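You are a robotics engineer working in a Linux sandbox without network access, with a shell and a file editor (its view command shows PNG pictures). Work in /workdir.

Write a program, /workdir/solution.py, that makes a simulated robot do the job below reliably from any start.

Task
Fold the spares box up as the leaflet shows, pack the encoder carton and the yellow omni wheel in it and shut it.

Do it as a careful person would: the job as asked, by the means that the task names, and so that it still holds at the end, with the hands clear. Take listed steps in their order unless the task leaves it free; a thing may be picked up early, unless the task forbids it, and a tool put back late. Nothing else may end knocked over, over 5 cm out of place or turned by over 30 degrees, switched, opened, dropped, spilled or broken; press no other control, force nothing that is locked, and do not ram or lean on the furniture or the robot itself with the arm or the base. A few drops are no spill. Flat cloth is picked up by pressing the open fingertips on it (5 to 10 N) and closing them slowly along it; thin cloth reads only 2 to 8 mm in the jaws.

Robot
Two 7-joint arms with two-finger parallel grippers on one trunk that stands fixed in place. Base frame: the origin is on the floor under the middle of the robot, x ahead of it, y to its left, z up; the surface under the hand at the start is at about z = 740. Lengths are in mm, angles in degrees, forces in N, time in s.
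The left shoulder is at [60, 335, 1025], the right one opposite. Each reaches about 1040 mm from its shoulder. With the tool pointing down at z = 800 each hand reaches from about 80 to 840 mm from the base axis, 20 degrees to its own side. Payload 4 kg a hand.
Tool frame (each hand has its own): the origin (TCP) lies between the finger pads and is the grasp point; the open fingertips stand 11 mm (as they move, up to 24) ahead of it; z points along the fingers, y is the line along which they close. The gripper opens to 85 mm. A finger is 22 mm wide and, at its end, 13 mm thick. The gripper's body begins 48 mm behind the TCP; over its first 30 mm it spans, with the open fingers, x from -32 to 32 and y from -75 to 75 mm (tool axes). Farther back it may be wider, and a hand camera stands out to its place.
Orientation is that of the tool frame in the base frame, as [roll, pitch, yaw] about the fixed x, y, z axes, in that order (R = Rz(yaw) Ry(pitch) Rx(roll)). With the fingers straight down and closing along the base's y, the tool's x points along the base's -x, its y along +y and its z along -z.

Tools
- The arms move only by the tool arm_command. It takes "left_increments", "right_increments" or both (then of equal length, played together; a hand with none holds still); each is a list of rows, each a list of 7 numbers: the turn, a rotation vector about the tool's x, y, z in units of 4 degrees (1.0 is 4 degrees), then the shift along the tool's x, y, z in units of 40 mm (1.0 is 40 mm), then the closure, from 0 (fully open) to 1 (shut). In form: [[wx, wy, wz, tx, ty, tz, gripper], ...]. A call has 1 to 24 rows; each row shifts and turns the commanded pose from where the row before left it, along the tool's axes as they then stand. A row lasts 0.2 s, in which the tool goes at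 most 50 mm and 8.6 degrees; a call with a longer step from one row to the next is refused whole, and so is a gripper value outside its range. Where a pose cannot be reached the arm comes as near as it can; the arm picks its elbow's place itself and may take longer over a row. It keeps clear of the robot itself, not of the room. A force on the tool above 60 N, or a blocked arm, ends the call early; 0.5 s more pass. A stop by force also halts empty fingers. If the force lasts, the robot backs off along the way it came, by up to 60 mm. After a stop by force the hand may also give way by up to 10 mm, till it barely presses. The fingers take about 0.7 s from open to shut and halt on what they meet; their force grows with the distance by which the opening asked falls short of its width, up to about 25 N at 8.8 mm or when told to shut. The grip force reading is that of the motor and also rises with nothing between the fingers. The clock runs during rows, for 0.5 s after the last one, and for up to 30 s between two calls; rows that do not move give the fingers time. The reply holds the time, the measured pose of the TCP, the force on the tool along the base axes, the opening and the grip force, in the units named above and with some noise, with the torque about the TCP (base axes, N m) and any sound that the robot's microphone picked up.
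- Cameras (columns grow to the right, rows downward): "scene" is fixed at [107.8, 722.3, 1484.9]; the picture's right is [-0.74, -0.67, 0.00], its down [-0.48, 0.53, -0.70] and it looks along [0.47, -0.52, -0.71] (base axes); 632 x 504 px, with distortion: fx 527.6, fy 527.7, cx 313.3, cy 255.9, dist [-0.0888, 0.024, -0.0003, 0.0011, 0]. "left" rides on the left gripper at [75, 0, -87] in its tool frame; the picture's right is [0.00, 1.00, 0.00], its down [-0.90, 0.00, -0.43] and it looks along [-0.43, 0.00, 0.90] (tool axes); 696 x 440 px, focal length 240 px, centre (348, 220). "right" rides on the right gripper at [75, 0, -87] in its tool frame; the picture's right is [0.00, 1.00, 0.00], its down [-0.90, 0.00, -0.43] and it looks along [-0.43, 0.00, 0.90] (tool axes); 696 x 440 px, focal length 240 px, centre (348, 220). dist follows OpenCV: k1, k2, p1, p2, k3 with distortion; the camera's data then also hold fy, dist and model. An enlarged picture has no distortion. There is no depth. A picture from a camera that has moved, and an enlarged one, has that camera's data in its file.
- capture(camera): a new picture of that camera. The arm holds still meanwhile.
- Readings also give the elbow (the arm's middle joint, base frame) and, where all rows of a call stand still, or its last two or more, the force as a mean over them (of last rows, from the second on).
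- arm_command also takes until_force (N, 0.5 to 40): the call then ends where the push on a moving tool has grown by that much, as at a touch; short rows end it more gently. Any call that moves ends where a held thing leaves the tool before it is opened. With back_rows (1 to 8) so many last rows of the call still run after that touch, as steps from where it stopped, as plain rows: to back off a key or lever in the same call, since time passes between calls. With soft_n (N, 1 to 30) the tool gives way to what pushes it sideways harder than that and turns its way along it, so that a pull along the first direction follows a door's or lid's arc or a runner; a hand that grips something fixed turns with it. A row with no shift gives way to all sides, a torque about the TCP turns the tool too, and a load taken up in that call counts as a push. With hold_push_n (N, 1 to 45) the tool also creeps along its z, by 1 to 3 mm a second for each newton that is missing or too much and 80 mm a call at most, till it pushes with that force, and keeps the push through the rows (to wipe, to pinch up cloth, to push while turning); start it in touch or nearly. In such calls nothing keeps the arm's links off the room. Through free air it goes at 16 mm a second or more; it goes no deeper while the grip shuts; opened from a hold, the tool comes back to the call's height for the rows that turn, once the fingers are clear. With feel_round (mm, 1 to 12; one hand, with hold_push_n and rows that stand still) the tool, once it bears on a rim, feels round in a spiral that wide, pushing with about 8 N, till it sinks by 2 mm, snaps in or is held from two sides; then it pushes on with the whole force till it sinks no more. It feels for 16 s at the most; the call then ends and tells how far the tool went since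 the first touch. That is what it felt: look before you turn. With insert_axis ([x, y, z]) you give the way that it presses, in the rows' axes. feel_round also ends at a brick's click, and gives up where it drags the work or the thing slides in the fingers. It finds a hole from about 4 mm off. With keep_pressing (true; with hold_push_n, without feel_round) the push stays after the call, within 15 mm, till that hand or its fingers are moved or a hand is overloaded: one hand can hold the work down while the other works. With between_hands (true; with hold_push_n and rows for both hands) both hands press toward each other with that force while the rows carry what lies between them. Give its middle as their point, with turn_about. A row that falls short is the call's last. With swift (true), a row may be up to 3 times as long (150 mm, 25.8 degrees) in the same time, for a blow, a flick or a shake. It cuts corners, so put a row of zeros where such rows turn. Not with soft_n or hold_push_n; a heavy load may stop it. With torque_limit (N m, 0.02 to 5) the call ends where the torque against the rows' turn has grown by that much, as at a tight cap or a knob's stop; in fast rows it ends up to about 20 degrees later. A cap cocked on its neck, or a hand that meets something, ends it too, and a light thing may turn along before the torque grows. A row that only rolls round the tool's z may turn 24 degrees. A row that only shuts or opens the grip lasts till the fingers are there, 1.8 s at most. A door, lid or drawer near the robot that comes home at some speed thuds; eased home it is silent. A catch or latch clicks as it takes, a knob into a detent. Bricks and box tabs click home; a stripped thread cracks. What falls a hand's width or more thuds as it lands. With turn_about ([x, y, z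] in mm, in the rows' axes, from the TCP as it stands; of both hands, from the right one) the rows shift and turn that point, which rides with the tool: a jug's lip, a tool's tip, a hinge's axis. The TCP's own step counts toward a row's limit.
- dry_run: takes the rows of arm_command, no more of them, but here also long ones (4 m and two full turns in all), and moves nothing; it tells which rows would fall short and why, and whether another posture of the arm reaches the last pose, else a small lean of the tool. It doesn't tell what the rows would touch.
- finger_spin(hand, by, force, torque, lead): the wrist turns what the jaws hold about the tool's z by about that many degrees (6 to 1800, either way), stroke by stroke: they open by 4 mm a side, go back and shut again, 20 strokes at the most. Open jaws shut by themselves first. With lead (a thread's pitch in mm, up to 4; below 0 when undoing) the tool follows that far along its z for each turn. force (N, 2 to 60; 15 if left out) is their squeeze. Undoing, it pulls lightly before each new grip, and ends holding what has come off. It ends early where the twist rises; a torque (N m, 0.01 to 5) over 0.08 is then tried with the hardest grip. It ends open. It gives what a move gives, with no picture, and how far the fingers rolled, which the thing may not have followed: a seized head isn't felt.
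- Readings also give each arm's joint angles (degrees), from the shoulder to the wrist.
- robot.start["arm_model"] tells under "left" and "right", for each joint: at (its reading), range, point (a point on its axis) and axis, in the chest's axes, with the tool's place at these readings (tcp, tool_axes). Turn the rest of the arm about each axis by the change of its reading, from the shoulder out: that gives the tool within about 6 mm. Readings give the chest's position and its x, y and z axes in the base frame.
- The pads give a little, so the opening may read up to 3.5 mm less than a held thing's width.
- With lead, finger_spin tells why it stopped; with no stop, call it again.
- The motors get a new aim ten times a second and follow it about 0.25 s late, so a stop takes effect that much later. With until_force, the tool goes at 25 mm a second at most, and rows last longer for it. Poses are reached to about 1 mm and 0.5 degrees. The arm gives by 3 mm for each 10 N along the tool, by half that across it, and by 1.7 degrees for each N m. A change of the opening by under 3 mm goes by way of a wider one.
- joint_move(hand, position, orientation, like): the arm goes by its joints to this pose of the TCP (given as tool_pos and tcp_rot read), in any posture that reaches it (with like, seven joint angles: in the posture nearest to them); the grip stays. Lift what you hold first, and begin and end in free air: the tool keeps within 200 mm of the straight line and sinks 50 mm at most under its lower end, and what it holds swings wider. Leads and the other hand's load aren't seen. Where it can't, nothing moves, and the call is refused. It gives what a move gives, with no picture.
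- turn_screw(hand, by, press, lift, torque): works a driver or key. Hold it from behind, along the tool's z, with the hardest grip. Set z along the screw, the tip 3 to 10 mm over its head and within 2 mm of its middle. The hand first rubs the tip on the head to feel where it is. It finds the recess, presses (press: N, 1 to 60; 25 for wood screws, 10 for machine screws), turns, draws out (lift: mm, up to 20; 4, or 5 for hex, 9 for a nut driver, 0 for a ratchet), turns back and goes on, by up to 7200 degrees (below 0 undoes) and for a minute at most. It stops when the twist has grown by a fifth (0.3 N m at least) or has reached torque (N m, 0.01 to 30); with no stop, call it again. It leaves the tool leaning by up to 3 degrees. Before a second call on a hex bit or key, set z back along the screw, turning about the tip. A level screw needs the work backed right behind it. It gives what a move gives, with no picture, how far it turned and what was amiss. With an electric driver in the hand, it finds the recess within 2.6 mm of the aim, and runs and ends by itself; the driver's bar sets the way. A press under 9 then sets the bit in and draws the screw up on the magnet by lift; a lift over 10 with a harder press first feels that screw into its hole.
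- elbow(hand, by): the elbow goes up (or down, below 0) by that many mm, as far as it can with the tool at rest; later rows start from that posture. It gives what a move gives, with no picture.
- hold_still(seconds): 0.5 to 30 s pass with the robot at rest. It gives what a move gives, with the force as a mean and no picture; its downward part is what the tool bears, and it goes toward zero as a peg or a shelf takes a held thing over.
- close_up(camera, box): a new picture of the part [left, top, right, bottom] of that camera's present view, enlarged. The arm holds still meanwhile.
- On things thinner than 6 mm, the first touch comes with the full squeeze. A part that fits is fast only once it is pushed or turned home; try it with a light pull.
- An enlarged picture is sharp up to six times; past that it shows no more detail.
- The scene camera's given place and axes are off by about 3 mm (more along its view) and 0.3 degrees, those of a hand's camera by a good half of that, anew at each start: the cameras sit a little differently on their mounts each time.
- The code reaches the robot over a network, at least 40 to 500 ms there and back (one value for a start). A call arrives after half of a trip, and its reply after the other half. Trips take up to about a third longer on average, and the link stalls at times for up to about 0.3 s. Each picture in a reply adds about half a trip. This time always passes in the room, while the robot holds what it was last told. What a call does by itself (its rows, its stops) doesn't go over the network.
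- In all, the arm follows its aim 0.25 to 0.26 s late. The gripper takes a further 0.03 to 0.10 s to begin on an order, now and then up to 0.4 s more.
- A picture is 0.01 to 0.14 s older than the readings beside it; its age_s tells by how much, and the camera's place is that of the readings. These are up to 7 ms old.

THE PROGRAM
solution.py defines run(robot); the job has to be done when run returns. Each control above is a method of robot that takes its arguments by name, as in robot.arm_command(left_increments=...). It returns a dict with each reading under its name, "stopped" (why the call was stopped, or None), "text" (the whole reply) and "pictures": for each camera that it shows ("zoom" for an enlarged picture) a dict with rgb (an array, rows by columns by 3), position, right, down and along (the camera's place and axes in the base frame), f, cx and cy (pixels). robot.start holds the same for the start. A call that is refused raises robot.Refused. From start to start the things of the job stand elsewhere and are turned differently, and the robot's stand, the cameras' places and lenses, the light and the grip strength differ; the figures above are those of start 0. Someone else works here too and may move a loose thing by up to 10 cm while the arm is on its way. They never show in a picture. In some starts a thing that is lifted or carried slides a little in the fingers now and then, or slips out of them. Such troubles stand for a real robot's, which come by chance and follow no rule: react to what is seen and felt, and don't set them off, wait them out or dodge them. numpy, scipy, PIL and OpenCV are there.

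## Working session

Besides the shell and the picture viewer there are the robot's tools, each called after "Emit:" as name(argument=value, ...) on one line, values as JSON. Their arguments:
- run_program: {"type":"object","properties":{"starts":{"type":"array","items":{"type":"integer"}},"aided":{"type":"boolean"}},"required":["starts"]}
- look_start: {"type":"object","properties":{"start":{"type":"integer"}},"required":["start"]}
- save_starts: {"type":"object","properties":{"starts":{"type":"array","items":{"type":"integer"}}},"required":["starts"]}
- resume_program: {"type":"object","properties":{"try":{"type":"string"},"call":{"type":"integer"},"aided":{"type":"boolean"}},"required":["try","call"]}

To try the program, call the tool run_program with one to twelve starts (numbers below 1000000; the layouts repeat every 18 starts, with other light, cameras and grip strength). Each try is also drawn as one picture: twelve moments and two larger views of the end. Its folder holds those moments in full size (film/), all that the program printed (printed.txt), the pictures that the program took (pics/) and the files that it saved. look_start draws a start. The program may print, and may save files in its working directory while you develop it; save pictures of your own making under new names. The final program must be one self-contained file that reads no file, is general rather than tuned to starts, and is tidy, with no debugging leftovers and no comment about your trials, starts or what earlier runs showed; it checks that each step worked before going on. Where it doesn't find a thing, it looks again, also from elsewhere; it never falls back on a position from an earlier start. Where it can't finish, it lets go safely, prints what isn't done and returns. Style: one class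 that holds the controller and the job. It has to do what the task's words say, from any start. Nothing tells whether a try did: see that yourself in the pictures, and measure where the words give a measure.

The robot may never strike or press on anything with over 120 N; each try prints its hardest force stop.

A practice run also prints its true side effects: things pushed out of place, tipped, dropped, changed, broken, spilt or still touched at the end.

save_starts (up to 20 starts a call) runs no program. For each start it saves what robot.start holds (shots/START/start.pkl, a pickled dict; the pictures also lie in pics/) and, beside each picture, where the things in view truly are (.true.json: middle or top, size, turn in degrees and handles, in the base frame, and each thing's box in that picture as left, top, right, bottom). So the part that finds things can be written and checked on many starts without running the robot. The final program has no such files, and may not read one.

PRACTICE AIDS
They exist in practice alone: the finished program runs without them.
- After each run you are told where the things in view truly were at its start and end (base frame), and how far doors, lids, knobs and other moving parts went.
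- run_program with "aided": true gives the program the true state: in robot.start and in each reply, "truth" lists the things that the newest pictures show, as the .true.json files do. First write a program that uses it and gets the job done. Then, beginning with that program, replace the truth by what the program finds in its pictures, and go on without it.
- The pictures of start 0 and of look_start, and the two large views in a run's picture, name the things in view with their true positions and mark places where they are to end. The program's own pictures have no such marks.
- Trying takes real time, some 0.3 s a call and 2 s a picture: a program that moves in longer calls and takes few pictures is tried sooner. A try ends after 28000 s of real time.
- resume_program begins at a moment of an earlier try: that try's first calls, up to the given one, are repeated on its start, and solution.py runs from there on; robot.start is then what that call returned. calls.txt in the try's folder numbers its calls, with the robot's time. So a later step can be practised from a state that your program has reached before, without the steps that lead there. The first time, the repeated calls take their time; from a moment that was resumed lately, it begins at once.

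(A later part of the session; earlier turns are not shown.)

View /workdir/tmp/m.png

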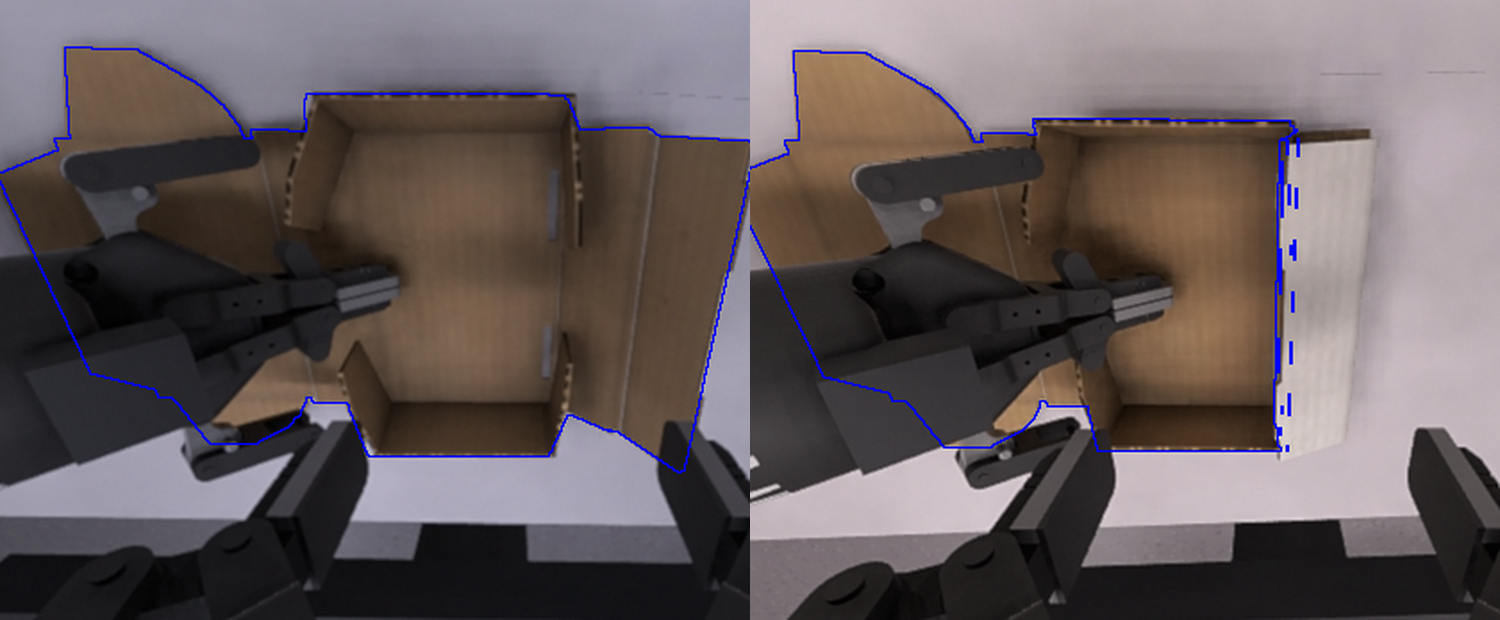

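```bash
cd /workdir && wc -l dev/main.py && sed -n 1,420p dev/main.py
```

```text
1212 dev/main.py
"""Folds the spares box, packs the encoder carton and the omni wheel in it and shuts it.

Lengths are in mm, angles in degrees, forces in N. The box frame has its origin on the table under
the middle of the floor panel; v points to the lid, u across it and away from the robot, z up.
"""
import re
from itertools import product

import cv2
import numpy as np
from scipy import ndimage
from scipy.spatial.transform import Rotation

SIDE = {'left': 1, 'right': -1}
STAY = (None, None, None)
OPEN = 85.0
CARD = 3.0
CAMERA_OUT = 75.0
POSE = ['x', 'y', 'heading']
CELL = 5.0
MAP_X, MAP_Y = np.arange(50, 1050, CELL), np.arange(-850, 850, CELL)
CELLS = np.stack(np.meshgrid(MAP_X, MAP_Y, indexing='ij'), axis=-1)

# length, width, and the two heights between which a thing has its full outline
CARTON, WHEEL = 'encoder carton', 'omni wheel'
GOODS = {CARTON: (66, 40, 1, 18), WHEEL: (56, 56, 8, 14)}


def cs(angle):
    return np.array([np.cos(np.radians(angle)), np.sin(np.radians(angle))])


def wrap(angle, period=360):
    return (angle + period / 2) % period - period / 2


def mirrored(half):
    return half + [(-u, v) for u, v in half[::-1]]


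def blank_panels():
    """The flat blank as name: (parent, point on the hinge, azimuth from the hinge outward, outline)."""
    panels = {
        'floor': (None, (0, 0), 0, mirrored([(81.5, -56.5), (81.5, 56.5)])),
        'front': ('floor', (0, -56.5), -90, mirrored([(82.5, -103.5), (82.5, -56.5)])),
        'top': ('front', (0, -103.5), -90, mirrored([(79, -110.4), (82.5, -103.5)])),
        'inner': ('top', (0, -110.4), -90, mirrored([(76, -157.8), (79, -110.4)])),
        'back': ('floor', (0, 56.5), 90, mirrored([(81.5, 56.5), (81.5, 103.5)])),
        'lid': ('back', (0, 103.5), 90, mirrored([(77.5, 103.5), (77.5, 206.5)])),
        'flap': ('lid', (0, 206.5), 90, mirrored([(72, 206.5), (60, 245)])),
    }
    for su in (1, -1):
        side = [(81.5, -53.3), (128.5, -53.3), (128.5, 53.3), (81.5, 53.3)]
        wing = [(77, 110), (83, 111), (93, 117), (101, 125), (116, 152), (116, 184), (77, 198.5)]
        panels['side', su] = ('floor', (su * 81.5, 0), 90 - 90 * su, np.array(side) * (su, 1))
        panels['wing', su] = ('lid', (su * 77, 0), 90 - 90 * su, np.array(wing) * (su, 1))
        for sv, end in ((-1, 113.5), (1, 107)):
            ear = [(84.5, 53.3), (126.5, 53.3), (126.5, end - 20), (116.5, end), (84.5, end)]
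            panels['ear', su, sv] = (('side', su), (0, sv * 53.3), 90 * sv, np.array(ear) * (su, sv))
    return panels


def cut_edges(name):
    """The edges of a panel that are no hinge, as (corner, next corner, outward normal)."""
    outline = np.array(PANELS[name][3], float)
    hinges = [(at, cs(az)) for key, (parent, at, az, _) in PANELS.items() if parent and name in (key, parent)]
    edges = []
    for i, a in enumerate(outline):
        j = (i + 1) % len(outline)
        middle, along = (a + outline[j]) / 2, outline[j] - a
        normal = np.array([along[1], -along[0]]) / np.hypot(*along)
        if all(abs((middle - at) @ out) > 1 for at, out in hinges):
            edges.append((i, j, normal * np.sign(normal @ (middle - outline.mean(0)))))
    return edges


def rim(corners, count):
    """Points spread along a closed outline."""
    ring = np.array(corners + corners[:1], float)
    run = np.r_[0, np.cumsum(np.hypot(*np.diff(ring, axis=0).T))]
    return np.column_stack([np.interp(np.linspace(0, run[-1], count), run, axis) for axis in ring.T])


PANELS = blank_panels()
CUT_EDGES = {name: cut_edges(name) for name in PANELS}
LOCKED = {'front': 89.4, 'top': 81, 'inner': 98, ('side', 1): 89.7, ('side', -1): 89.7,
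          ('ear', 1, -1): 89.6, ('ear', -1, -1): 89.6}
MOUNT = {(hand, k): 2.0 if k < 3 else 0.2 for hand in SIDE for k in range(6)}
# the state of box and cameras, and about how much of each part moves the picture by a pixel
PER_PIXEL = {'x': 0.7, 'y': 0.7, 'heading': 0.3, **dict.fromkeys(PANELS, 1.6),
             **{(hand, k): 0.8 if k < 3 else 0.2 for hand, k in MOUNT}}
BLANK_RIM = rim(mirrored([(76, -159), (80, -114), (118, -114), (128, -90), (128, 88), (116, 108), (116, 184),
                          (76, 202), (60, 245)]), 80)
# what blank and fingers cover during the folding
WORK_RIM = rim(mirrored([(25, -190), (80, -162), (150, -108), (150, 190), (62, 248), (20, 278)]), 80)
WORK_AREA = np.concatenate([WORK_RIM, 0.7 * WORK_RIM[::2], 0.35 * WORK_RIM[::4]])


def fingers_down(azimuth):
    """Tool axes with the fingers straight down and the camera at that azimuth."""
    x, z = np.array([*cs(azimuth), 0]), np.array([0, 0, -1.0])
    return np.column_stack([x, np.cross(z, x), z])


def leaning(lean, azimuth):
    """Tool axes with the hand's body leaning toward `lean` by as many degrees as that vector is long."""
    return Rotation.from_rotvec([-lean[1], lean[0], 0], degrees=True).as_matrix() @ fingers_down(azimuth)


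def lean_and_azimuth(axes, hand):
    """The inverse of leaning(); the azimuth is counted inside the range of that hand's wrist."""
    body = -axes[:, 2]
    lean = body[:2] / max(np.hypot(*body[:2]), 1e-9) * np.degrees(np.arccos(np.clip(body[2], -1, 1)))
    x = Rotation.from_rotvec([lean[1], -lean[0], 0], degrees=True).apply(axes[:, 0])
    middle = -37 * SIDE[hand]
    return np.array([*lean, middle + wrap(np.degrees(np.arctan2(x[1], x[0])) - middle)])


def tip_ahead(width):
    """How far the fingertips stand ahead of the TCP at an opening."""
    return np.sqrt(57.15 ** 2 - (width / 2 - 5.2) ** 2) - 32.2


def placed(points, poses):
    """Points of the flat blank on the table, for poses [..., (x, y, heading)]."""
    poses = np.asarray(poses, float)[..., None, :]
    c, s = cs(poses[..., 2])
    u, v = np.asarray(points, float).T
    return np.stack([poses[..., 0] + u * s + v * c, poses[..., 1] - u * c + v * s], axis=-1)


def lookup(field, points):
    """The values of a table map at points [..., (x, y)]."""
    index = np.rint((np.asarray(points) - CELLS[0, 0]) / CELL).astype(int)
    return field[index[..., 0].clip(0, len(MAP_X) - 1), index[..., 1].clip(0, len(MAP_Y) - 1)]


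def footprint(points):
    """The map cells inside the convex hull of some points."""
    mask = np.zeros(CELLS.shape[:2], np.uint8)
    index = np.rint((np.reshape(points, (-1, 2)) - CELLS[0, 0]) / CELL).astype(np.int32)
    return cv2.fillConvexPoly(mask, cv2.convexHull(index[:, ::-1].copy()), 1) > 0


def clearance(taken):
    """Each map cell's distance from the taken cells; below zero inside them."""
    return CELL * (ndimage.distance_transform_edt(~taken) - ndimage.distance_transform_edt(taken))


class Trouble(Exception):
    """A step did not go as planned."""


class BoxPacker:
    def __init__(self, robot):
        self.robot = robot
        self.readings = dict(robot.start)
        self.aim = {}
        for hand in SIDE:
            self.take_aim(hand, OPEN)
        self.table = 740.0
        self.table_colour = {}
        self.goods = {}
        self.carrying = False
        self.flip = 1
        self.front_hand = self.lid_hand = None
        self.bent = []
        self.held = None
        self.clicks = 0
        self.clear_z = 110
        self.on_top = self.room = None
        self.state = dict.fromkeys(PER_PIXEL, 0.0)

    # ------------------------------------------------------------------ arms

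    def call(self, tool, **arguments):
        reply = getattr(self.robot, tool)(**arguments)
        self.readings.update(reply)
        self.clicks += reply['text'].count('click')
        return reply

    def measured(self, hand):
        axes = Rotation.from_euler('xyz', self.readings[hand + '_tcp_rot'], degrees=True).as_matrix()
        return np.array(self.readings[hand + '_tool_pos'], float), axes

    def take_aim(self, hand, width=None):
        self.aim[hand] = (*self.measured(hand), self.aim[hand][2] if width is None else width)

    def spread(self, hand, way, step):
        """Fills a way of (position, axes, opening) with poses one row apart; None keeps what was."""
        position, axes, width = self.aim[hand]
        turn = lean_and_azimuth(axes, hand)
        path = []
        for goal, goal_axes, goal_width in way:
            goal = position if goal is None else goal
            goal_turn = turn if goal_axes is None else lean_and_azimuth(goal_axes, hand)
            width = width if goal_width is None else goal_width
            rows = max(1, np.linalg.norm(goal - position) / step, np.linalg.norm(goal_turn - turn) / 7.6)
            for t in np.linspace(0, 1, int(np.ceil(rows - 1e-6)) + 1)[1:]:
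                between = turn + t * (goal_turn - turn)
                path.append((position + t * (goal - position), leaning(between[:2], between[2]), width))
            position, turn = goal, goal_turn
        return path

    def rows(self, hand, path):
        position, axes, _ = self.aim[hand]
        rows = []
        for goal, goal_axes, width in path:
            turn = Rotation.from_matrix(axes.T @ goal_axes).as_rotvec(degrees=True)
            rows.append([float(x) for x in (*turn / 4, *axes.T @ (goal - position) / 40,
                                            np.clip(1 - width / OPEN, 0, 1))])
            position, axes = goal, goal_axes
        return rows

    def move_both(self, ways, step=40, **options):
        """Takes each hand along its way, at most `step` mm a row, and returns the last reply."""
        paths = {hand: self.spread(hand, way, step) for hand, way in ways.items()}
        count = max(map(len, paths.values()))
        paths = {hand: path + path[-1:] * (count - len(path)) for hand, path in paths.items()}
        for first in range(0, count, 24):
            parts = {hand: path[first:first + 24] for hand, path in paths.items()}
            rows = {hand + '_increments': self.rows(hand, part) for hand, part in parts.items()}
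            reply = self.call('arm_command', **rows, **options)
            self.aim.update({hand: part[-1] for hand, part in parts.items()})
            why = reply['stopped'] or ('out of reach' if 'out of reach' in reply['text'] else None)
            if why is None:
                continue
            self.after_stop(paths)
            if 'left the tool' in why and not self.carrying:
                # lifting half-open fingers off the card can read as a lost grip
                row = re.search(r'in row (\d+)', reply['text'])
                done = first + (int(row.group(1)) if row else 1)
                return self.move_both({hand: path[done:] or path[-1:] for hand, path in paths.items()},
                                      step, **options)
            if 'until_force' in options and reply['stopped'] and 'left the tool' not in why:
                break
            raise Trouble(why)
        return reply

    def after_stop(self, moved):
        """A stop leaves both hands aiming where they are, so one that pins the box has to press anew."""
        aims = dict(self.aim)
        for hand in SIDE:
            self.take_aim(hand)
        if self.held and self.held[0] not in moved:
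            self.move(self.held[0], [aims[self.held[0]], STAY], 8)

    def move(self, hand, way, step=40, **options):
        return self.move_both({hand: way}, step, **options)

    def upright(self, x, y, z, azimuth, width=OPEN):
        """The pose with the fingers straight down and their tips z over the table at (x, y)."""
        return np.array([x, y, self.table + z + tip_ahead(width)]), fingers_down(azimuth), width

    def raised(self, hand, z):
        """The hand's pose, lifted so that its TCP is at least z over the table."""
        position, axes, width = self.aim[hand]
        return np.array([*position[:2], max(position[2], self.table + z)]), axes, width

    def rise(self, hand, z=None):
        z = z or self.clear_z
        if self.aim[hand][0][2] < self.table + z - 2:
            self.move(hand, [self.raised(hand, z)])
            self.take_aim(hand)

    def stand_aside(self, hand):
        self.rise(hand, 190)
        self.move(hand, [self.upright(420, SIDE[hand] * 470, 230, SIDE[hand] * 90)])

    def press(self, hand, pose_at, z, push):
        """Sets the fingers down on a face z over the table and presses with about that force."""
        self.move(hand, [pose_at(z + 87), pose_at(z + 7)])
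        depth = push / 2.4
        for _ in range(4):
            self.move(hand, [pose_at(z - depth), STAY, STAY], 8)
            missing = push - self.readings[hand + '_mean force'][2]
            if missing < 0.15 * push:
                return
            depth += missing / 2.2
        raise Trouble('the fingers found nothing to press on')

    # ------------------------------------------------------------- box frame

    def box_frame(self, state=None):
        state = state or self.state
        c, s = cs(state['heading'])
        axes = np.array([[self.flip * s, c, 0], [-self.flip * c, s, 0], [0, 0, 1]])
        return np.array([state['x'], state['y'], self.table]), axes

    def box_pose(self):
        return np.array([self.state[key] for key in POSE])

    def in_box(self, xy):
        origin, axes = self.box_frame()
        return axes[:2, :2].T @ (xy - origin[:2])

    def pose(self, tip, camera, lean=(0, 0), width=0, pad=None, x=0):
        """The hand's pose with a point of its fingertips at `tip`, all in the box frame.

        camera: the azimuth at which the hand camera stands out; lean: where the hand's body leans;
        pad: the azimuth of the finger whose inner edge is meant (else the middle between the fingers);
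        x: the point's place across the finger, toward the camera.
        """
        origin, axes = self.box_frame()
        flat = axes[:2, :2]
        outward = flat @ cs(camera)
        tool = leaning(flat @ lean, np.degrees(np.arctan2(outward[1], outward[0])))
        y = 0 if pad is None else np.sign(tool[:2, 1] @ flat @ cs(pad)) * width / 2
        return origin + axes @ tip - tool @ (x, y, tip_ahead(width)), tool, width

    def pad_tip(self, hand, pad):
        """Where the inner edge of the fingertip at azimuth `pad` is, in the box frame."""
        origin, axes = self.box_frame()
        position, tool = self.measured(hand)
        width = self.readings[hand + '_width']
        y = np.sign(tool[:2, 1] @ axes[:2, :2] @ cs(pad)) * width / 2
        return axes.T @ (position + tool @ (0, y, tip_ahead(width)) - origin)

    def force(self, hand):
        return self.box_frame()[1].T @ self.readings[hand + '_mean force']

    # ---------------------------------------------------------------- seeing

    def shoot(self, hand):
        """A picture of the hand's camera, with its colours as log ratios to the table's."""
        view = dict(self.call('capture', camera=hand)['pictures'][hand], hand=hand)
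        level = np.log(cv2.GaussianBlur(view['rgb'].astype(np.float32), (0, 0), 0.7) + 2)
        colour = np.dstack([level[..., 0] - level[..., 2], level[..., 0] - level[..., 1], level[..., 0]])
        if hand not in self.table_colour:
            middle = (abs(CELLS[..., 0] - 460) < 150) & (abs(CELLS[..., 1]) < 550)
            seen = self.on_table(view, colour, np.nan)[middle]
            seen = seen[seen[:, 2] > np.nanpercentile(seen[:, 2], 90) - 0.4]
            self.table_colour[hand] = np.median(seen[seen[:, 0] < np.percentile(seen[:, 0], 10) + 0.15], axis=0)
        view['colour'] = colour - self.table_colour[hand]
        warm, red, light = view['colour'].transpose(2, 0, 1)
        view['brown'] = np.clip((warm - 0.1) / 0.3, 0, 1)
        view[CARTON] = (red < -0.22) & (light > -2.2)
        view[WHEEL] = (warm > 0.78) & (red < 0.3 * warm) & (light > -1.0)
        foreign = (light < -1.25 + 0.5 * (view['brown'] < 0.5) * (light < -0.95)) | view[CARTON] | (warm > 0.85)
        view['usable'] = (~ndimage.binary_dilation(foreign, iterations=2)).astype(np.float32)
        return view

    def camera(self, view, state=None):
        """The camera's place and axes, corrected for how it sits on its mount."""
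        error = np.array([(state or self.state)[view['hand'], k] for k in range(6)])
        axes = np.column_stack([view['right'], view['down'], view['along']])
        return view['position'] + axes @ error[:3], axes @ Rotation.from_rotvec(error[3:], degrees=True).as_matrix()

    def project(self, view, points):
        position, axes = self.camera(view)
        local = (points - position) @ axes
        return local[..., :2] / np.maximum(local[..., 2:], 1) * view['f'] + (view['cx'] - 0.5, view['cy'] - 0.5)

    def back_project(self, view, pixels, z):
        position, axes = self.camera(view)
        rays = np.c_[(pixels + 0.5 - (view['cx'], view['cy'])) / view['f'], np.ones(len(pixels))] @ axes.T
        return position[:2] + rays[:, :2] * (self.table + z - position[2]) / np.minimum(rays[:, 2:], -1e-3)

    def on_table(self, view, image, outside=0):
        """An image of that view, laid onto the table map."""
        pixels = self.project(view, np.dstack([CELLS, np.full(CELLS.shape[:2], self.table)])).astype(np.float32)
        return cv2.remap(image.astype(np.float32), pixels, None, cv2.INTER_NEAREST, borderValue=[outside] * 3)

    def faces(self, state, eye, axes):
        """The box's faces that look toward a camera, as (corners, normal, is brown) in its axes."""
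        origin, box = self.box_frame(state)
        frames = {None: (axes.T @ box, axes.T @ (origin + (0, 0, CARD / 2) - eye))}
        for name, (parent, hinge, azimuth, outline) in PANELS.items():
            out, hinge = np.array([*cs(azimuth), 0]), np.array([*hinge, 0])
            fold = cv2.Rodrigues(np.array([out[1], -out[0], 0]) * np.radians(state[name]))[0]
            turn, shift = frames[parent]
            turn, shift = frames[name] = turn @ fold, shift + turn @ (hinge - fold @ hinge)
            middle, normal = outline @ turn[:, :2].T + shift, turn[:, 2]
            inside = normal @ middle[0] < 0
            near = normal * CARD / 2 * (1 if inside else -1)
            yield middle + near, normal, inside
            for i, j, outward in CUT_EDGES[name]:
                outward = turn[:, :2] @ outward
                if outward @ middle[i] < 0:
                    yield middle[[i, j, j, i]] + np.outer([1, 1, -1, -1], near), outward, True

    def render(self, view, state, window, scale):
        """Where the view would show the card's brown, in a window (left, top, right, bottom)."""
        size = np.rint(np.subtract(window[2:], window[:2]) * scale).astype(int)
        brown, nearness = np.zeros((2, size[1], size[0]), np.float32)
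        f, centre = view['f'] * scale, (np.array([view['cx'], view['cy']]) - window[:2]) * scale - 0.5
        xs, ys = (((np.arange(n) - c) / f).astype(np.float32) for n, c in zip(size, centre))
        for corners, normal, is_brown in self.faces(state, *self.camera(view, state)):
            depth = corners[:, 2]
            if depth.min() < 10:
                continue
            pixels = corners[:, :2] / depth[:, None] * f + centre
            low = np.clip(pixels.min(0), 0, size).astype(int)
            high = np.clip(pixels.max(0) + 2, 0, size).astype(int)
            if (high <= low).any():
                continue
            cut = np.s_[low[1]:high[1], low[0]:high[0]]
            mask = np.zeros(brown[cut].shape, np.uint8)
            cv2.fillConvexPoly(mask, np.rint((pixels - low) * 16).astype(np.int32), 1, cv2.LINE_8, 4)
            a, b, c = (normal / (normal @ corners[0] or 1e-6)).tolist()
            near = np.clip(a * xs[cut[1]] + (b * ys[cut[0], None] + c), 1 / depth.max(), 1 / depth.min())
            front = (mask > 0) & (near > nearness[cut])
            np.copyto(nearness[cut], near, 'unsafe', front)
            brown[cut][front] = is_brown
        return brown

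    def comparer(self, view, coarse):
        """A function that gives the differences between a state's look and the view, `coarse` px apart."""
        height, width = view['brown'].shape
        origin, axes = self.box_frame()
        reach = 150 + 12 * coarse
        corners = np.array(list(product((-reach, reach), (-reach - 20, reach + 110), (0, 60)))) @ axes.T + origin
        pixels = self.project(view, corners)
        low = np.clip(pixels.min(0), 0, (width - 40, height - 40)).astype(int)
        high = np.clip(pixels.max(0), low + 40, (width, height)).astype(int)
        size = tuple(np.rint((high - low) / coarse).astype(int))

        def shrunk(image):
            return cv2.resize(image, size, interpolation=cv2.INTER_AREA)
```

```bash
cd /workdir && sed -n 420,860p dev/main.py
```

```text
        cut = np.s_[low[1]:high[1], low[0]:high[0]]
        seen, usable = shrunk(view['brown'][cut]), shrunk(view['usable'][cut]) ** 2

        def differences(state):
            drawn = shrunk(self.render(view, state, (*low, *high), min(2, 3 / coarse)))
            return cv2.GaussianBlur((drawn - seen) * usable, (0, 0), 0.8).ravel()

        return differences

    def fit(self, views, doubts, levels=(6, 3, 3, 1.5, 1.5)):
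        """Fits the parts of the state named in `doubts` (name: how far off it may be) to the views."""
        names, doubt = list(doubts), np.array(list(doubts.values()), float)
        before = np.array([self.state[name] for name in names])
        unit = np.array([PER_PIXEL[name] for name in names])
        for coarse in levels:
            now = np.array([self.state[name] for name in names])
            normal, pull = np.diag(1 / doubt ** 2), (before - now) / doubt ** 2
            for view in views:
                differences = self.comparer(view, coarse)
                slopes = np.array([(differences({**self.state, name: value + step})
                                    - differences({**self.state, name: value - step})) / (2 * step)
                                   for name, value, step in zip(names, now, unit * coarse * 0.6)])
                normal += slopes @ slopes.T * coarse ** 2
                pull -= slopes @ differences(self.state) * coarse ** 2
            change = np.linalg.solve(normal, pull)
            self.state.update(zip(names, now + np.clip(change, -4 * unit * coarse, 4 * unit * coarse)))

    def choose(self, views, options, coarse=4):
        """Takes over the option (some values of the state) that looks most like the views."""
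        comparers = [self.comparer(view, coarse) for view in views]
        self.state.update(min(options, key=lambda option: sum(
            np.abs(differences({**self.state, **option})).sum() for differences in comparers)))

    def mismatch(self, view):
        """The share of the box's expected brown that the view does not show."""
        drawn = self.render(view, self.state, (0, 0, *view['brown'].shape[::-1]), 1) * view['usable']
        return (drawn * (1 - view['brown'])).sum() / (drawn.sum() + 1)

    def find_blank(self, views):
        """Finds the flat blank anywhere in the views."""
        brown = np.max([self.on_table(view, view['brown'] * view['usable']) for view in views], axis=0) > 0.5
        labels, count = ndimage.label(ndimage.binary_opening(brown, iterations=3))
        sizes = np.bincount(labels.ravel())[1:]
        if count == 0 or sizes.max() * CELL ** 2 < 30000:
            return False
        middle = CELLS[labels == 1 + sizes.argmax()].mean(0)
        self.state.update(x=middle[0], y=middle[1])
        self.choose(views, [dict(zip(POSE, (*middle - 35 * cs(heading), heading)))
                            for heading in range(0, 360, 10)], 16)
        self.fit(views, dict(x=100, y=100, heading=30), (16, 12, 8, 6, 3, 3))
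        return min(self.mismatch(view) for view in views) < 0.1

    def find_good(self, view, name, z=0):
        """(x, y, azimuth of its length, width) of a thing that the view shows z over the table, or None."""
        length, width, low, high = GOODS[name]
        mask = view[name]
        gap = int(np.clip(2000 / (view['position'][2] - self.table - z), 2, 14))
        labels, count = ndimage.label(cv2.dilate(mask.astype(np.uint8), np.ones((gap, gap), np.uint8)))
        found, most = None, 12
        for label in range(1, count + 1):
            pixels = np.argwhere(mask & (labels == label))[:, ::-1].astype(np.int32)
            if len(pixels) <= most:
                continue
            hull = cv2.convexHull(pixels)[:, 0]
            outlines = [self.back_project(view, hull, z + height).astype(np.float32) for height in (low, high)]
            area, common = cv2.intersectConvexConvex(*outlines)
            if 0.3 < area / (length * width) < 1.7:
                (x, y), sides, angle = cv2.minAreaRect(common)
                if max(sides) < 1.4 * length and lookup(self.on_top, (x, y)) > -30:
                    found, most = np.array([x, y, angle + 90 * (sides[0] < sides[1]), min(sides)]), len(pixels)
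        return found

    def bare_table(self, view):
        """The map cells that the view shows as bare table."""
        colour = cv2.GaussianBlur(view['colour'], (0, 0), 1.0)
        slope = np.hypot(*np.gradient(colour[..., 2]))
        plain = (slope < 0.016) & (np.abs(colour[..., :2]).max(2) < 0.06) & (colour[..., 2] > -0.9)
        labels = self.on_table(view, ndimage.label(ndimage.binary_opening(plain, iterations=2))[0]).astype(int)
        votes = np.bincount(labels[(abs(CELLS[..., 0] - 450) < 110) & (abs(CELLS[..., 1]) < 400)])
        return (labels > 0) & np.isin(labels, np.flatnonzero(votes > 150))

    def map_table(self, views):
        """Maps the table top and what stands on it, apart from the blank and the two goods."""
        bare = np.any([self.bare_table(view) for view in views], axis=0)
        top = footprint(CELLS[bare])
        self.on_top = clearance(~top)
        for name in GOODS:
            finds = [(self.find_good(view, name), view['position'][:2]) for view in views]
            finds = [(np.linalg.norm(found[:2] - eye), tuple(found)) for found, eye in finds if found is not None]
            if finds:
                self.goods[name] = np.array(min(finds)[1])
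                bare |= np.linalg.norm(CELLS - self.goods[name][:2], axis=-1) < 48
        bare |= clearance(footprint(placed(BLANK_RIM, self.box_pose()))) < 10
        overhang = (self.on_top < 12) & (CELLS[..., 0] < 400)
        self.room = clearance(ndimage.binary_opening(~bare & ~overhang, iterations=2))

    def survey(self):
        """Looks over the whole table with both hand cameras and returns the pictures."""
        self.move_both({hand: [self.raised(hand, 345)] for hand in SIDE})
        views = []
        for y in (400, 150):
            self.move_both({hand: [self.upright(450, k * y, 330, k * 90)] for hand, k in SIDE.items()})
            views += [self.shoot(hand) for hand in SIDE]
        return views

    def look(self, hand, u, v, panels=(), z=40, poses=()):
        """Takes the hand's camera over (u, v) and measures the box; `panels` may stand at any angle."""
        origin, axes = self.box_frame()
        azimuth = lean_and_azimuth(self.aim[hand][1], hand)[2]
        x, y = (origin + axes @ (u, v, 0))[:2] - CAMERA_OUT * cs(azimuth)
        self.move(hand, [self.raised(hand, self.clear_z), self.upright(x, y, self.clear_z + z, azimuth)])
        self.take_aim(hand)
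        view = self.shoot(hand)
        self.measure(view, panels, poses)
        return view

    def measure(self, view, panels=(), poses=()):
        self.bent += [name for name in (*panels, *(poses[0] if poses else ())) if name not in self.bent]
        for lost in (False, True):
            if lost:
                x, y, heading = self.box_pose()
                shifts = range(-120, 121, 20)
                self.choose([view], [dict(x=x + dx, y=y + dy, heading=heading + turn)
                                     for dx, dy, turn in product(shifts, shifts, (-20, 0, 20))], 16)
                self.fit([view], dict(x=40, y=40, heading=20), (16, 12, 8))
            self.fit([view], dict(x=10, y=10, heading=4), (8, 5))
            self.choose([view], [{}, *poses])
            for name in 2 * list(panels):
                angles = range(-50 if name[0] == 'ear' else 0, 121, 10)
                self.choose([view], [{}] + [{name: angle} for angle in angles])
            self.fit([view], dict(x=10, y=10, heading=4) | dict.fromkeys(self.bent, 6), (4, 3, 1.5, 1.5))
            if self.mismatch(view) < 0.25:
                return
        raise Trouble('the box is not to be seen')

    def calibrate(self):
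        """Learns how the cameras sit on the hands, from the flat blank seen from several sides."""
        views = []
        for turned in (0, 1):
            self.move_both({hand: [self.raised(hand, 190), self.pose(
                (CAMERA_OUT * (turned - 1), 40 + self.outward(hand) * 125, 180),
                turned * 90 * self.outward(hand), width=OPEN)] for hand in SIDE})
            views += [self.shoot(hand) for hand in SIDE]
        self.fit(views, dict(x=20, y=20, heading=5), (8, 4))
        self.fit(views, dict(x=20, y=20, heading=5) | MOUNT, (3, 1.5, 1.5))

    # ------------------------------------------------ making room for the work

    def reach(self, hand, points):
        """How far inside its reach the hand is, upright over points [..., (x, y)] of the table."""
        distance = np.linalg.norm(points - np.array([60, 335 * SIDE[hand]]), axis=-1)
        return np.minimum(distance - 240, 728 - distance)

    def goods_gaps(self, points):
        """For each good, the gap between it and the nearest of the points [..., n, (x, y)]."""
        return np.array([np.linalg.norm(points - good[:2], axis=-1).min(-1) - 38 for good in self.goods.values()])

    def spot_cost(self, poses):
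        """How ill places of the blank suit the folding, which needs a hand at each of its ends."""
        area = placed(WORK_AREA, poses)
        tight = np.maximum(12 - lookup(self.room, area).min(-1), 0) + np.maximum(-lookup(self.on_top, area).min(-1), 0)
        return (((poses[..., 0] - 470) / 25) ** 2 + (poses[..., 1] / 45) ** 2
                + (wrap(poses[..., 2] - 90, 180) / 5) ** 2 + tight + 3 * (self.goods_gaps(area) < 10).sum(0))

    def route(self, goal):
        """The best way for the blank to a goal, by one pose between, as (cost, poses)."""
        start = self.box_pose()
        goal = np.array([*goal[:2], start[2] + wrap(goal[2] - start[2])])
        shifts = range(-150, 151, 30)
        vias = np.array([(*(start + goal)[:2] / 2 + (dx, dy), start[2] + share * (goal[2] - start[2]))
                         for dx, dy, share in product(shifts, shifts, (0, 0.25, 0.5, 0.75, 1))])[:, None]
        t = np.linspace(0, 1, 13)[:, None]
        ways = np.concatenate([start + t * (vias - start), vias + t[1:] * (goal - vias)], axis=1)
        rims = placed(BLANK_RIM, ways)
        sweep = np.linalg.norm(np.diff(rims, axis=1), axis=-1).max(-1)
        tight = (np.maximum(30 - lookup(self.room, rims).min(-1), 0)
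                 + np.maximum(90 - lookup(self.on_top, ways[..., :2]), 0))
        cost = (sweep * (1 + (tight[:, 1:] / 12) ** 2)).sum(1) / 120 + 3 * (self.goods_gaps(rims).min(-1) < 15).sum(0)
        return cost.min(), ways[cost.argmin()]

    def plan(self):
        """The way of the blank to a good place for folding; only its present pose if it lies well."""
        options = []
        for heading in (90, -90):
            goals = np.array(list(product(range(410, 541, 10), range(-160, 161, 10),
                                          range(heading - 10, heading + 11, 5))), float)
            costs = self.spot_cost(goals)
            cost, way = self.route(goals[costs.argmin()])
            options.append((cost + costs.min(), way))
        options.append((self.spot_cost(self.box_pose()) - 1, self.box_pose()[None]))
        return min(options, key=lambda option: option[0])[1]

    def clear_way(self, way):
        """Sets a good aside if the blank or the fingers would meet it; tells whether it moved one."""
        swept = np.any([footprint(points) for points in (*placed(BLANK_RIM, way), placed(WORK_RIM, way[-1]))], axis=0)
        gap = clearance(swept)
        for name, good in self.goods.items():
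            if lookup(gap, good[:2]) > 42:
                continue
            hand = 'left' if good[1] > way[-1, 1] else 'right'
            others = [np.linalg.norm(CELLS - other[:2], axis=-1) - 40 for other in self.goods.values()
                      if other is not good]
            space = np.min([gap - 10, self.room, self.on_top - 15, self.reach(hand, CELLS) + 30, *others], axis=0)
            cost = np.linalg.norm(CELLS - good[:2], axis=-1) + 20 * np.maximum(75 - space, 0)
            self.set_aside(name, hand, CELLS[np.unravel_index(cost.argmin(), cost.shape)])
            return True
        return False

    def drag(self, way):
        """Slides the blank along the first stretch of a way, with open fingers on one of its sides."""
        way = way[:max(2, np.argmin([*(abs(way[:, 2] - way[0, 2]) <= 32), False]))]
        options = []
        for hand, su, camera in product(SIDE, (1, -1), (90, -90)):
            spots = placed([(105 * su, 0)], way)[:, 0]
            azimuths = way[:, 2] + camera * su + 0.15 * (way[:, 2] - way[0, 2])
            azimuths += wrap(azimuths[0] + 20 * SIDE[hand]) - 20 * SIDE[hand] - azimuths[0]
            merit = min(self.reach(hand, spots).min(), 3 * (lookup(self.on_top, spots).min() - 45),
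                        5 * (145 - abs(azimuths + 20 * SIDE[hand]).max()), 150)
            options.append((merit - 100 * (camera < 0) + 0.1 * SIDE[hand] * spots[:, 1].mean(), hand, spots, azimuths))
        _, hand, spots, azimuths = max(options, key=lambda option: option[0])
        self.stand_aside(self.other(hand))
        before = self.box_pose()
        self.move(hand, [self.raised(hand, 150), self.upright(*spots[0], 140, azimuths[0])])
        self.find_flat(hand)
        if np.abs(placed(BLANK_RIM, self.box_pose()) - placed(BLANK_RIM, before)).max() > 15:
            return
        self.press(hand, lambda z: self.upright(*spots[0], z, azimuths[0]), CARD, 12)
        z = self.aim[hand][0][2] - self.table - tip_ahead(OPEN)
        self.move(hand, [self.upright(*spot, z, azimuth) for spot, azimuth in zip(spots, azimuths)] + [STAY], 20)
        self.state.update(zip(POSE, way[-1]))
        self.rise(hand, 190)
        self.find_flat(hand)

    def find_flat(self, hand):
        """Measures the flat blank from where the hand is, else from above the whole table."""
        view = self.shoot(hand)
        self.fit([view], dict(x=30, y=30, heading=10), (12, 8, 5, 3))
        if self.mismatch(view) > 0.1 and not self.find_blank(self.survey()):
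            raise Trouble('the flat blank is not to be seen')

    def lay_out(self):
        """Finds everything and brings the blank to where both hands can work on it."""
        self.move_both({hand: [self.raised(hand, 345)] for hand in SIDE})
        for hand in sorted(SIDE, key=lambda hand: -abs(self.aim[hand][0][1])):
            position, axes, _ = self.upright(450, 400 * SIDE[hand], 330, 90 * SIDE[hand])
            self.call('joint_move', hand=hand, position=position.tolist(), like=[-9, 12, 0, 87, 0, 81, -81],
                      orientation=Rotation.from_matrix(axes).as_euler('xyz', degrees=True).tolist())
            self.take_aim(hand)
        views = self.survey()
        if not self.find_blank(views):
            raise Trouble('the flat blank is not to be seen')
        self.map_table(views)
        for _ in range(14):
            way = self.plan()
            if self.clear_way(way):
                continue
            if len(way) == 1:
                break
            self.drag(way)
        if abs(wrap(self.state['heading'] - 90, 180)) > 20:
            raise Trouble('the blank does not follow the fingers')
        self.flip = 1 if cs(self.state['heading'])[1] > 0 else -1
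        self.front_hand, self.lid_hand = ('right', 'left')[::self.flip]
        self.calibrate()

    # --------------------------------------------------------------- folding

    @staticmethod
    def other(hand):
        return 'left' if hand == 'right' else 'right'

    def outward(self, hand):
        """The sign of v on that hand's side."""
        return 1 if hand == self.lid_hand else -1

    def let_go(self, z=None):
        if self.held:
            self.rise(self.held[0], z)
        self.held = None

    def hold(self, hand, u, v, push=30, lean=28, width=44, z=CARD):
        """Pins the box to the table at (u, v), the hand leaning away from the other one."""
        if self.held == (hand, u, v):
            return
        self.let_go()
        k, other = self.outward(hand), self.other(hand)
        if k * (v - self.in_box(self.aim[other][0][:2])[1]) < 70:
            self.move(other, [self.raised(other, self.clear_z),
                              self.pose((0, v - k * 120, self.clear_z + 20), -k * 90, width=OPEN)])
        self.held = (hand, u, v)
        self.press(hand, lambda height: self.pose((u, v, height), k * 90, (0, k * lean), width, x=11), z, push)

    def repeat(self, step, *arguments, tries=3):
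        """Does a step till it tells that it worked; after trouble the hands draw back first."""
        why = 'it does not stay as it should'
        for attempt in range(tries):
            try:
                if step(attempt, *arguments):
                    return
            except Trouble as trouble:
                why = trouble
                self.draw_back()
        raise Trouble(why)

    def draw_back(self):
        self.held = None
        for hand in SIDE:
            self.take_aim(hand)
            self.move(hand, [self.raised(hand, self.aim[hand][0][2] - self.table + 20)], 8)
            self.rise(hand)

    def beside(self, hinge, azimuth, camera):
        """Gives poses with the outer finger's pad so far from a hinge toward `azimuth`, and so high."""
        def at(out, z, width=45, lean=12):
            return self.pose((*hinge + out * cs(azimuth), z), camera, lean * cs(azimuth), width, azimuth)
        return at

    def break_crease(self, hand, hinge, azimuth, length, camera, names):
        """Lifts a flat panel by its edge once, so that it rests high enough for a finger to get under it."""
        at = self.beside(np.array(hinge), azimuth, camera)
        bite = [(length + out, -3.5) for out in (9, 7, 2, -3, -8, -13, -15, -15)]
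        bite += [cs(angle) * (length - 15, length - 7.5) for angle in (2, 6, 11, 17, 24, 32, 40, 40, 40)]
        self.move(hand, [at(length + 9, z, OPEN, 4.5) for z in (90, 6)])
        self.move(hand, [at(*point, OPEN, 4.5) for point in bite])
        if self.force(hand)[:2] @ cs(azimuth) < 2:
            return False
        back = [length * cs(34) - (10, 0), length * cs(25) - (2, 0), (length + 3, 15), (length + 10, 12)]
        self.move(hand, [at(*point, OPEN, 4.5) for point in back] + [STAY])
        self.state.update(dict.fromkeys(names, 14 / len(names)))
        self.measure(self.shoot(hand))
        self.move(hand, [at(length + 8, 3)])
        return True

    def fold_panel(self, hand, name, hinge, length, camera, top, dwell):
        """Folds a panel about a hinge that lies on the table, as far as `top`, and lets it spring back."""
        azimuth = PANELS[name][2]
        at = self.beside(np.array(hinge), azimuth, camera)

        def on_arc(angle, width=30):
            out, z = (length - 9) * cs(angle) + (1.5 * cs(angle)[1] - 2.5 * (angle > 90), CARD / 2)
            return at(out, z, width)

        if self.state[name] > 7:
            self.move(hand, [at(length + 8, 90), at(length + 8, 3)])
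        elif not self.break_crease(hand, hinge, azimuth, length, camera, [name]):
            return
        self.move(hand, [at(length, 2), at(length - 6, 2)] + [on_arc(angle, 45) for angle in (6, 14, 24, 36)])
        self.move(hand, [on_arc(angle) for angle in np.linspace(50, top, (top - 36) // 14)] + [STAY] * dwell, 12)
        self.move(hand, [on_arc(angle) for angle in np.arange(top - 16, top / 2 - 25, -17)]
                  + [at(25 if top > 150 else 45, 70, 30)], 15)
        self.state[name] = 0.55 * top

    def fold_side(self, attempt, su):
        name = ('side', su)
        self.hold(self.lid_hand, -15 * su, 26)
        self.fold_panel(self.front_hand, name, (81.5 * su, -35), 47, -90, 158 + 3 * attempt, 30)
        ears = [('ear', su, -1), ('ear', su, 1)]
        self.state.update(dict.fromkeys(ears, -20))
        self.look(self.front_hand, 0, -125, [name, *ears])
        return self.state[name] > 72

    def overhang(self, lean, against, height):
        """How far shut fingers that lean so reach beyond their tip against a direction, up to a height."""
        up = np.linspace(0, 46, 24)
        across, thick = np.where(up < 38, 11, 19.5), np.interp(up, (0, 7, 46), (6.5, 13, 37))
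        hull = np.concatenate([np.column_stack([i * across, k * thick, -up]) for i, k in product((1, -1), (1, -1))])
        hull = hull @ leaning(lean, 0).T
        return -(hull[hull[:, 2] < height, :2] @ against).min()

    def fold_ear(self, attempt, su, sv):
        name = ('ear', su, sv)
        hand = self.lid_hand if sv > 0 else self.front_hand
        self.hold(self.other(hand), 0, -100 if sv > 0 else 48, push=15)

        def on_arc(angle, off=0, z=None):
            along, outside = cs(angle)[::-1] * (-su, sv), cs(angle) * (su, sv)
            lean = (su * np.interp(angle, (0, 50, 120), (4, 8, -8)), sv * np.interp(angle, (0, 60), (12, 25)))
            low = np.interp(angle, (0, 40, 90, 150), (9, 11, 14, 11))
            gap = CARD / 2 + self.overhang(lean, outside, 46 - low) + off
            return self.pose((*(82 * su, 53.3 * sv) + 40 * along + gap * outside, z or low), 0, lean)

        top = 158 + 3 * attempt
        self.move(hand, [on_arc(0, 42, 85), on_arc(0, 42)])
        self.move(hand, [on_arc(angle) for angle in (*range(0, 91, 15), *np.linspace(105, top, 4))] + [STAY] * 8, 20)
        self.move(hand, [on_arc(angle) for angle in (125, 100, 75, 60)] + [on_arc(60, z=85)], 25)
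        self.state[name] = 75
        self.look(hand, 20 + 55 * su, 135 * sv, [name])
        return self.state[name] > 55

    def square_sides(self, attempt):
        """Pushes both sides upright, so that the front ears lie low enough for the front wall."""
        hand = self.front_hand
        self.hold(self.lid_hand, 0, 43, push=35, lean=43, width=0)
        for su in (1, -1):
            way = [(120, 80), (120, 28), (100, 28), (94, 28), (90, 28), (90, 28), (90, 28), (96, 28), (110, 30),
                   (110, 90)]
            self.move(hand, [self.pose((su * u, -15, z), -90, (8 * su, 0)) for u, z in way], 30)
            self.state['side', su] = 88
        self.look(hand, 0, -125)
        return min(self.state['side', 1], self.state['side', -1]) > 82

    @staticmethod
    def inner_wall_point(front, roll, r):
        """(v, z) on the inner wall's outer face, r from its hinge; `roll` is its angle to the front wall."""
        along = 47 * cs(front) + 7 * cs(front + 0.62 * roll) + r * cs(front + roll) + 1.5 * cs(front + roll - 90)
        return (-56.5, CARD / 2) + along * (-1, 1)

    def look_at_front(self):
        self.look(self.front_hand, 70, -30, poses=[dict(front=front, top=0.6 * roll, inner=0.4 * roll)
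                                                   for front in range(0, 91, 15) for roll in range(0, 181, 30)])

    def fork(self, v, z, width=44, lean=0):
        """The front hand with the tip of its outer finger at (v, z), the other finger toward the box."""
        return self.pose((0, v, z), 0, (0, -lean), width, -90)

    def crease_front(self, attempt):
        """Curls the inner wall up and raises the front wall by it once; both spring half way back."""
        hand, point, fork = self.front_hand, self.inner_wall_point, self.fork
        self.hold(self.lid_hand, 0, 43, push=35, lean=43, width=0)
        if self.state['top'] + self.state['inner'] > 7:
            self.move(hand, [fork(-168, z, lean=12) for z in (120, 3)])
        elif not self.break_crease(hand, (0, -106), -90, 50.5, 0, ['top', 'inner']):
            self.look_at_front()
            return False
        under_edge = [(-158, 2), (-151, 2)] + [point(2, roll, 46) + (3.4, -8.8) for roll in (16, 25, 35, 48)]
        self.move(hand, [fork(v, z, lean=12) for v, z in under_edge]
                  + [fork(*point(3, 64, 28), lean=24), fork(*point(4, 78, 15), lean=35), STAY], 10)
        self.move(hand, [fork(*point(front, np.interp(front, (25, 60), (84, 62)), 15), lean=35)
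                         for front in (10, 18, 26, 36, 48, 60, 72, 86)] + [STAY] * 3, 10)
        self.move(hand, [fork(*point(front, 45, 15), lean=35) for front in (70, 50, 30)]
                  + [fork(-116, 45, lean=35), fork(-120, 100, lean=20)], 20)
        self.look_at_front()
        return self.state['front'] > 25

    def close_front(self):
        """One finger backs the front wall while the other rolls the inner wall down against it."""
        hand, fork = self.front_hand, self.fork
        self.move(hand, [fork(-150, 110, lean=30), fork(-150, 39, lean=45), fork(-115, 39, lean=45)])
        self.move(hand, [fork(-59.5, 39, lean=45), STAY], 10)
        self.move(hand, [fork(-59.5, 39, lean=lean) for lean in range(40, -1, -5)] + [STAY] * 2)
```

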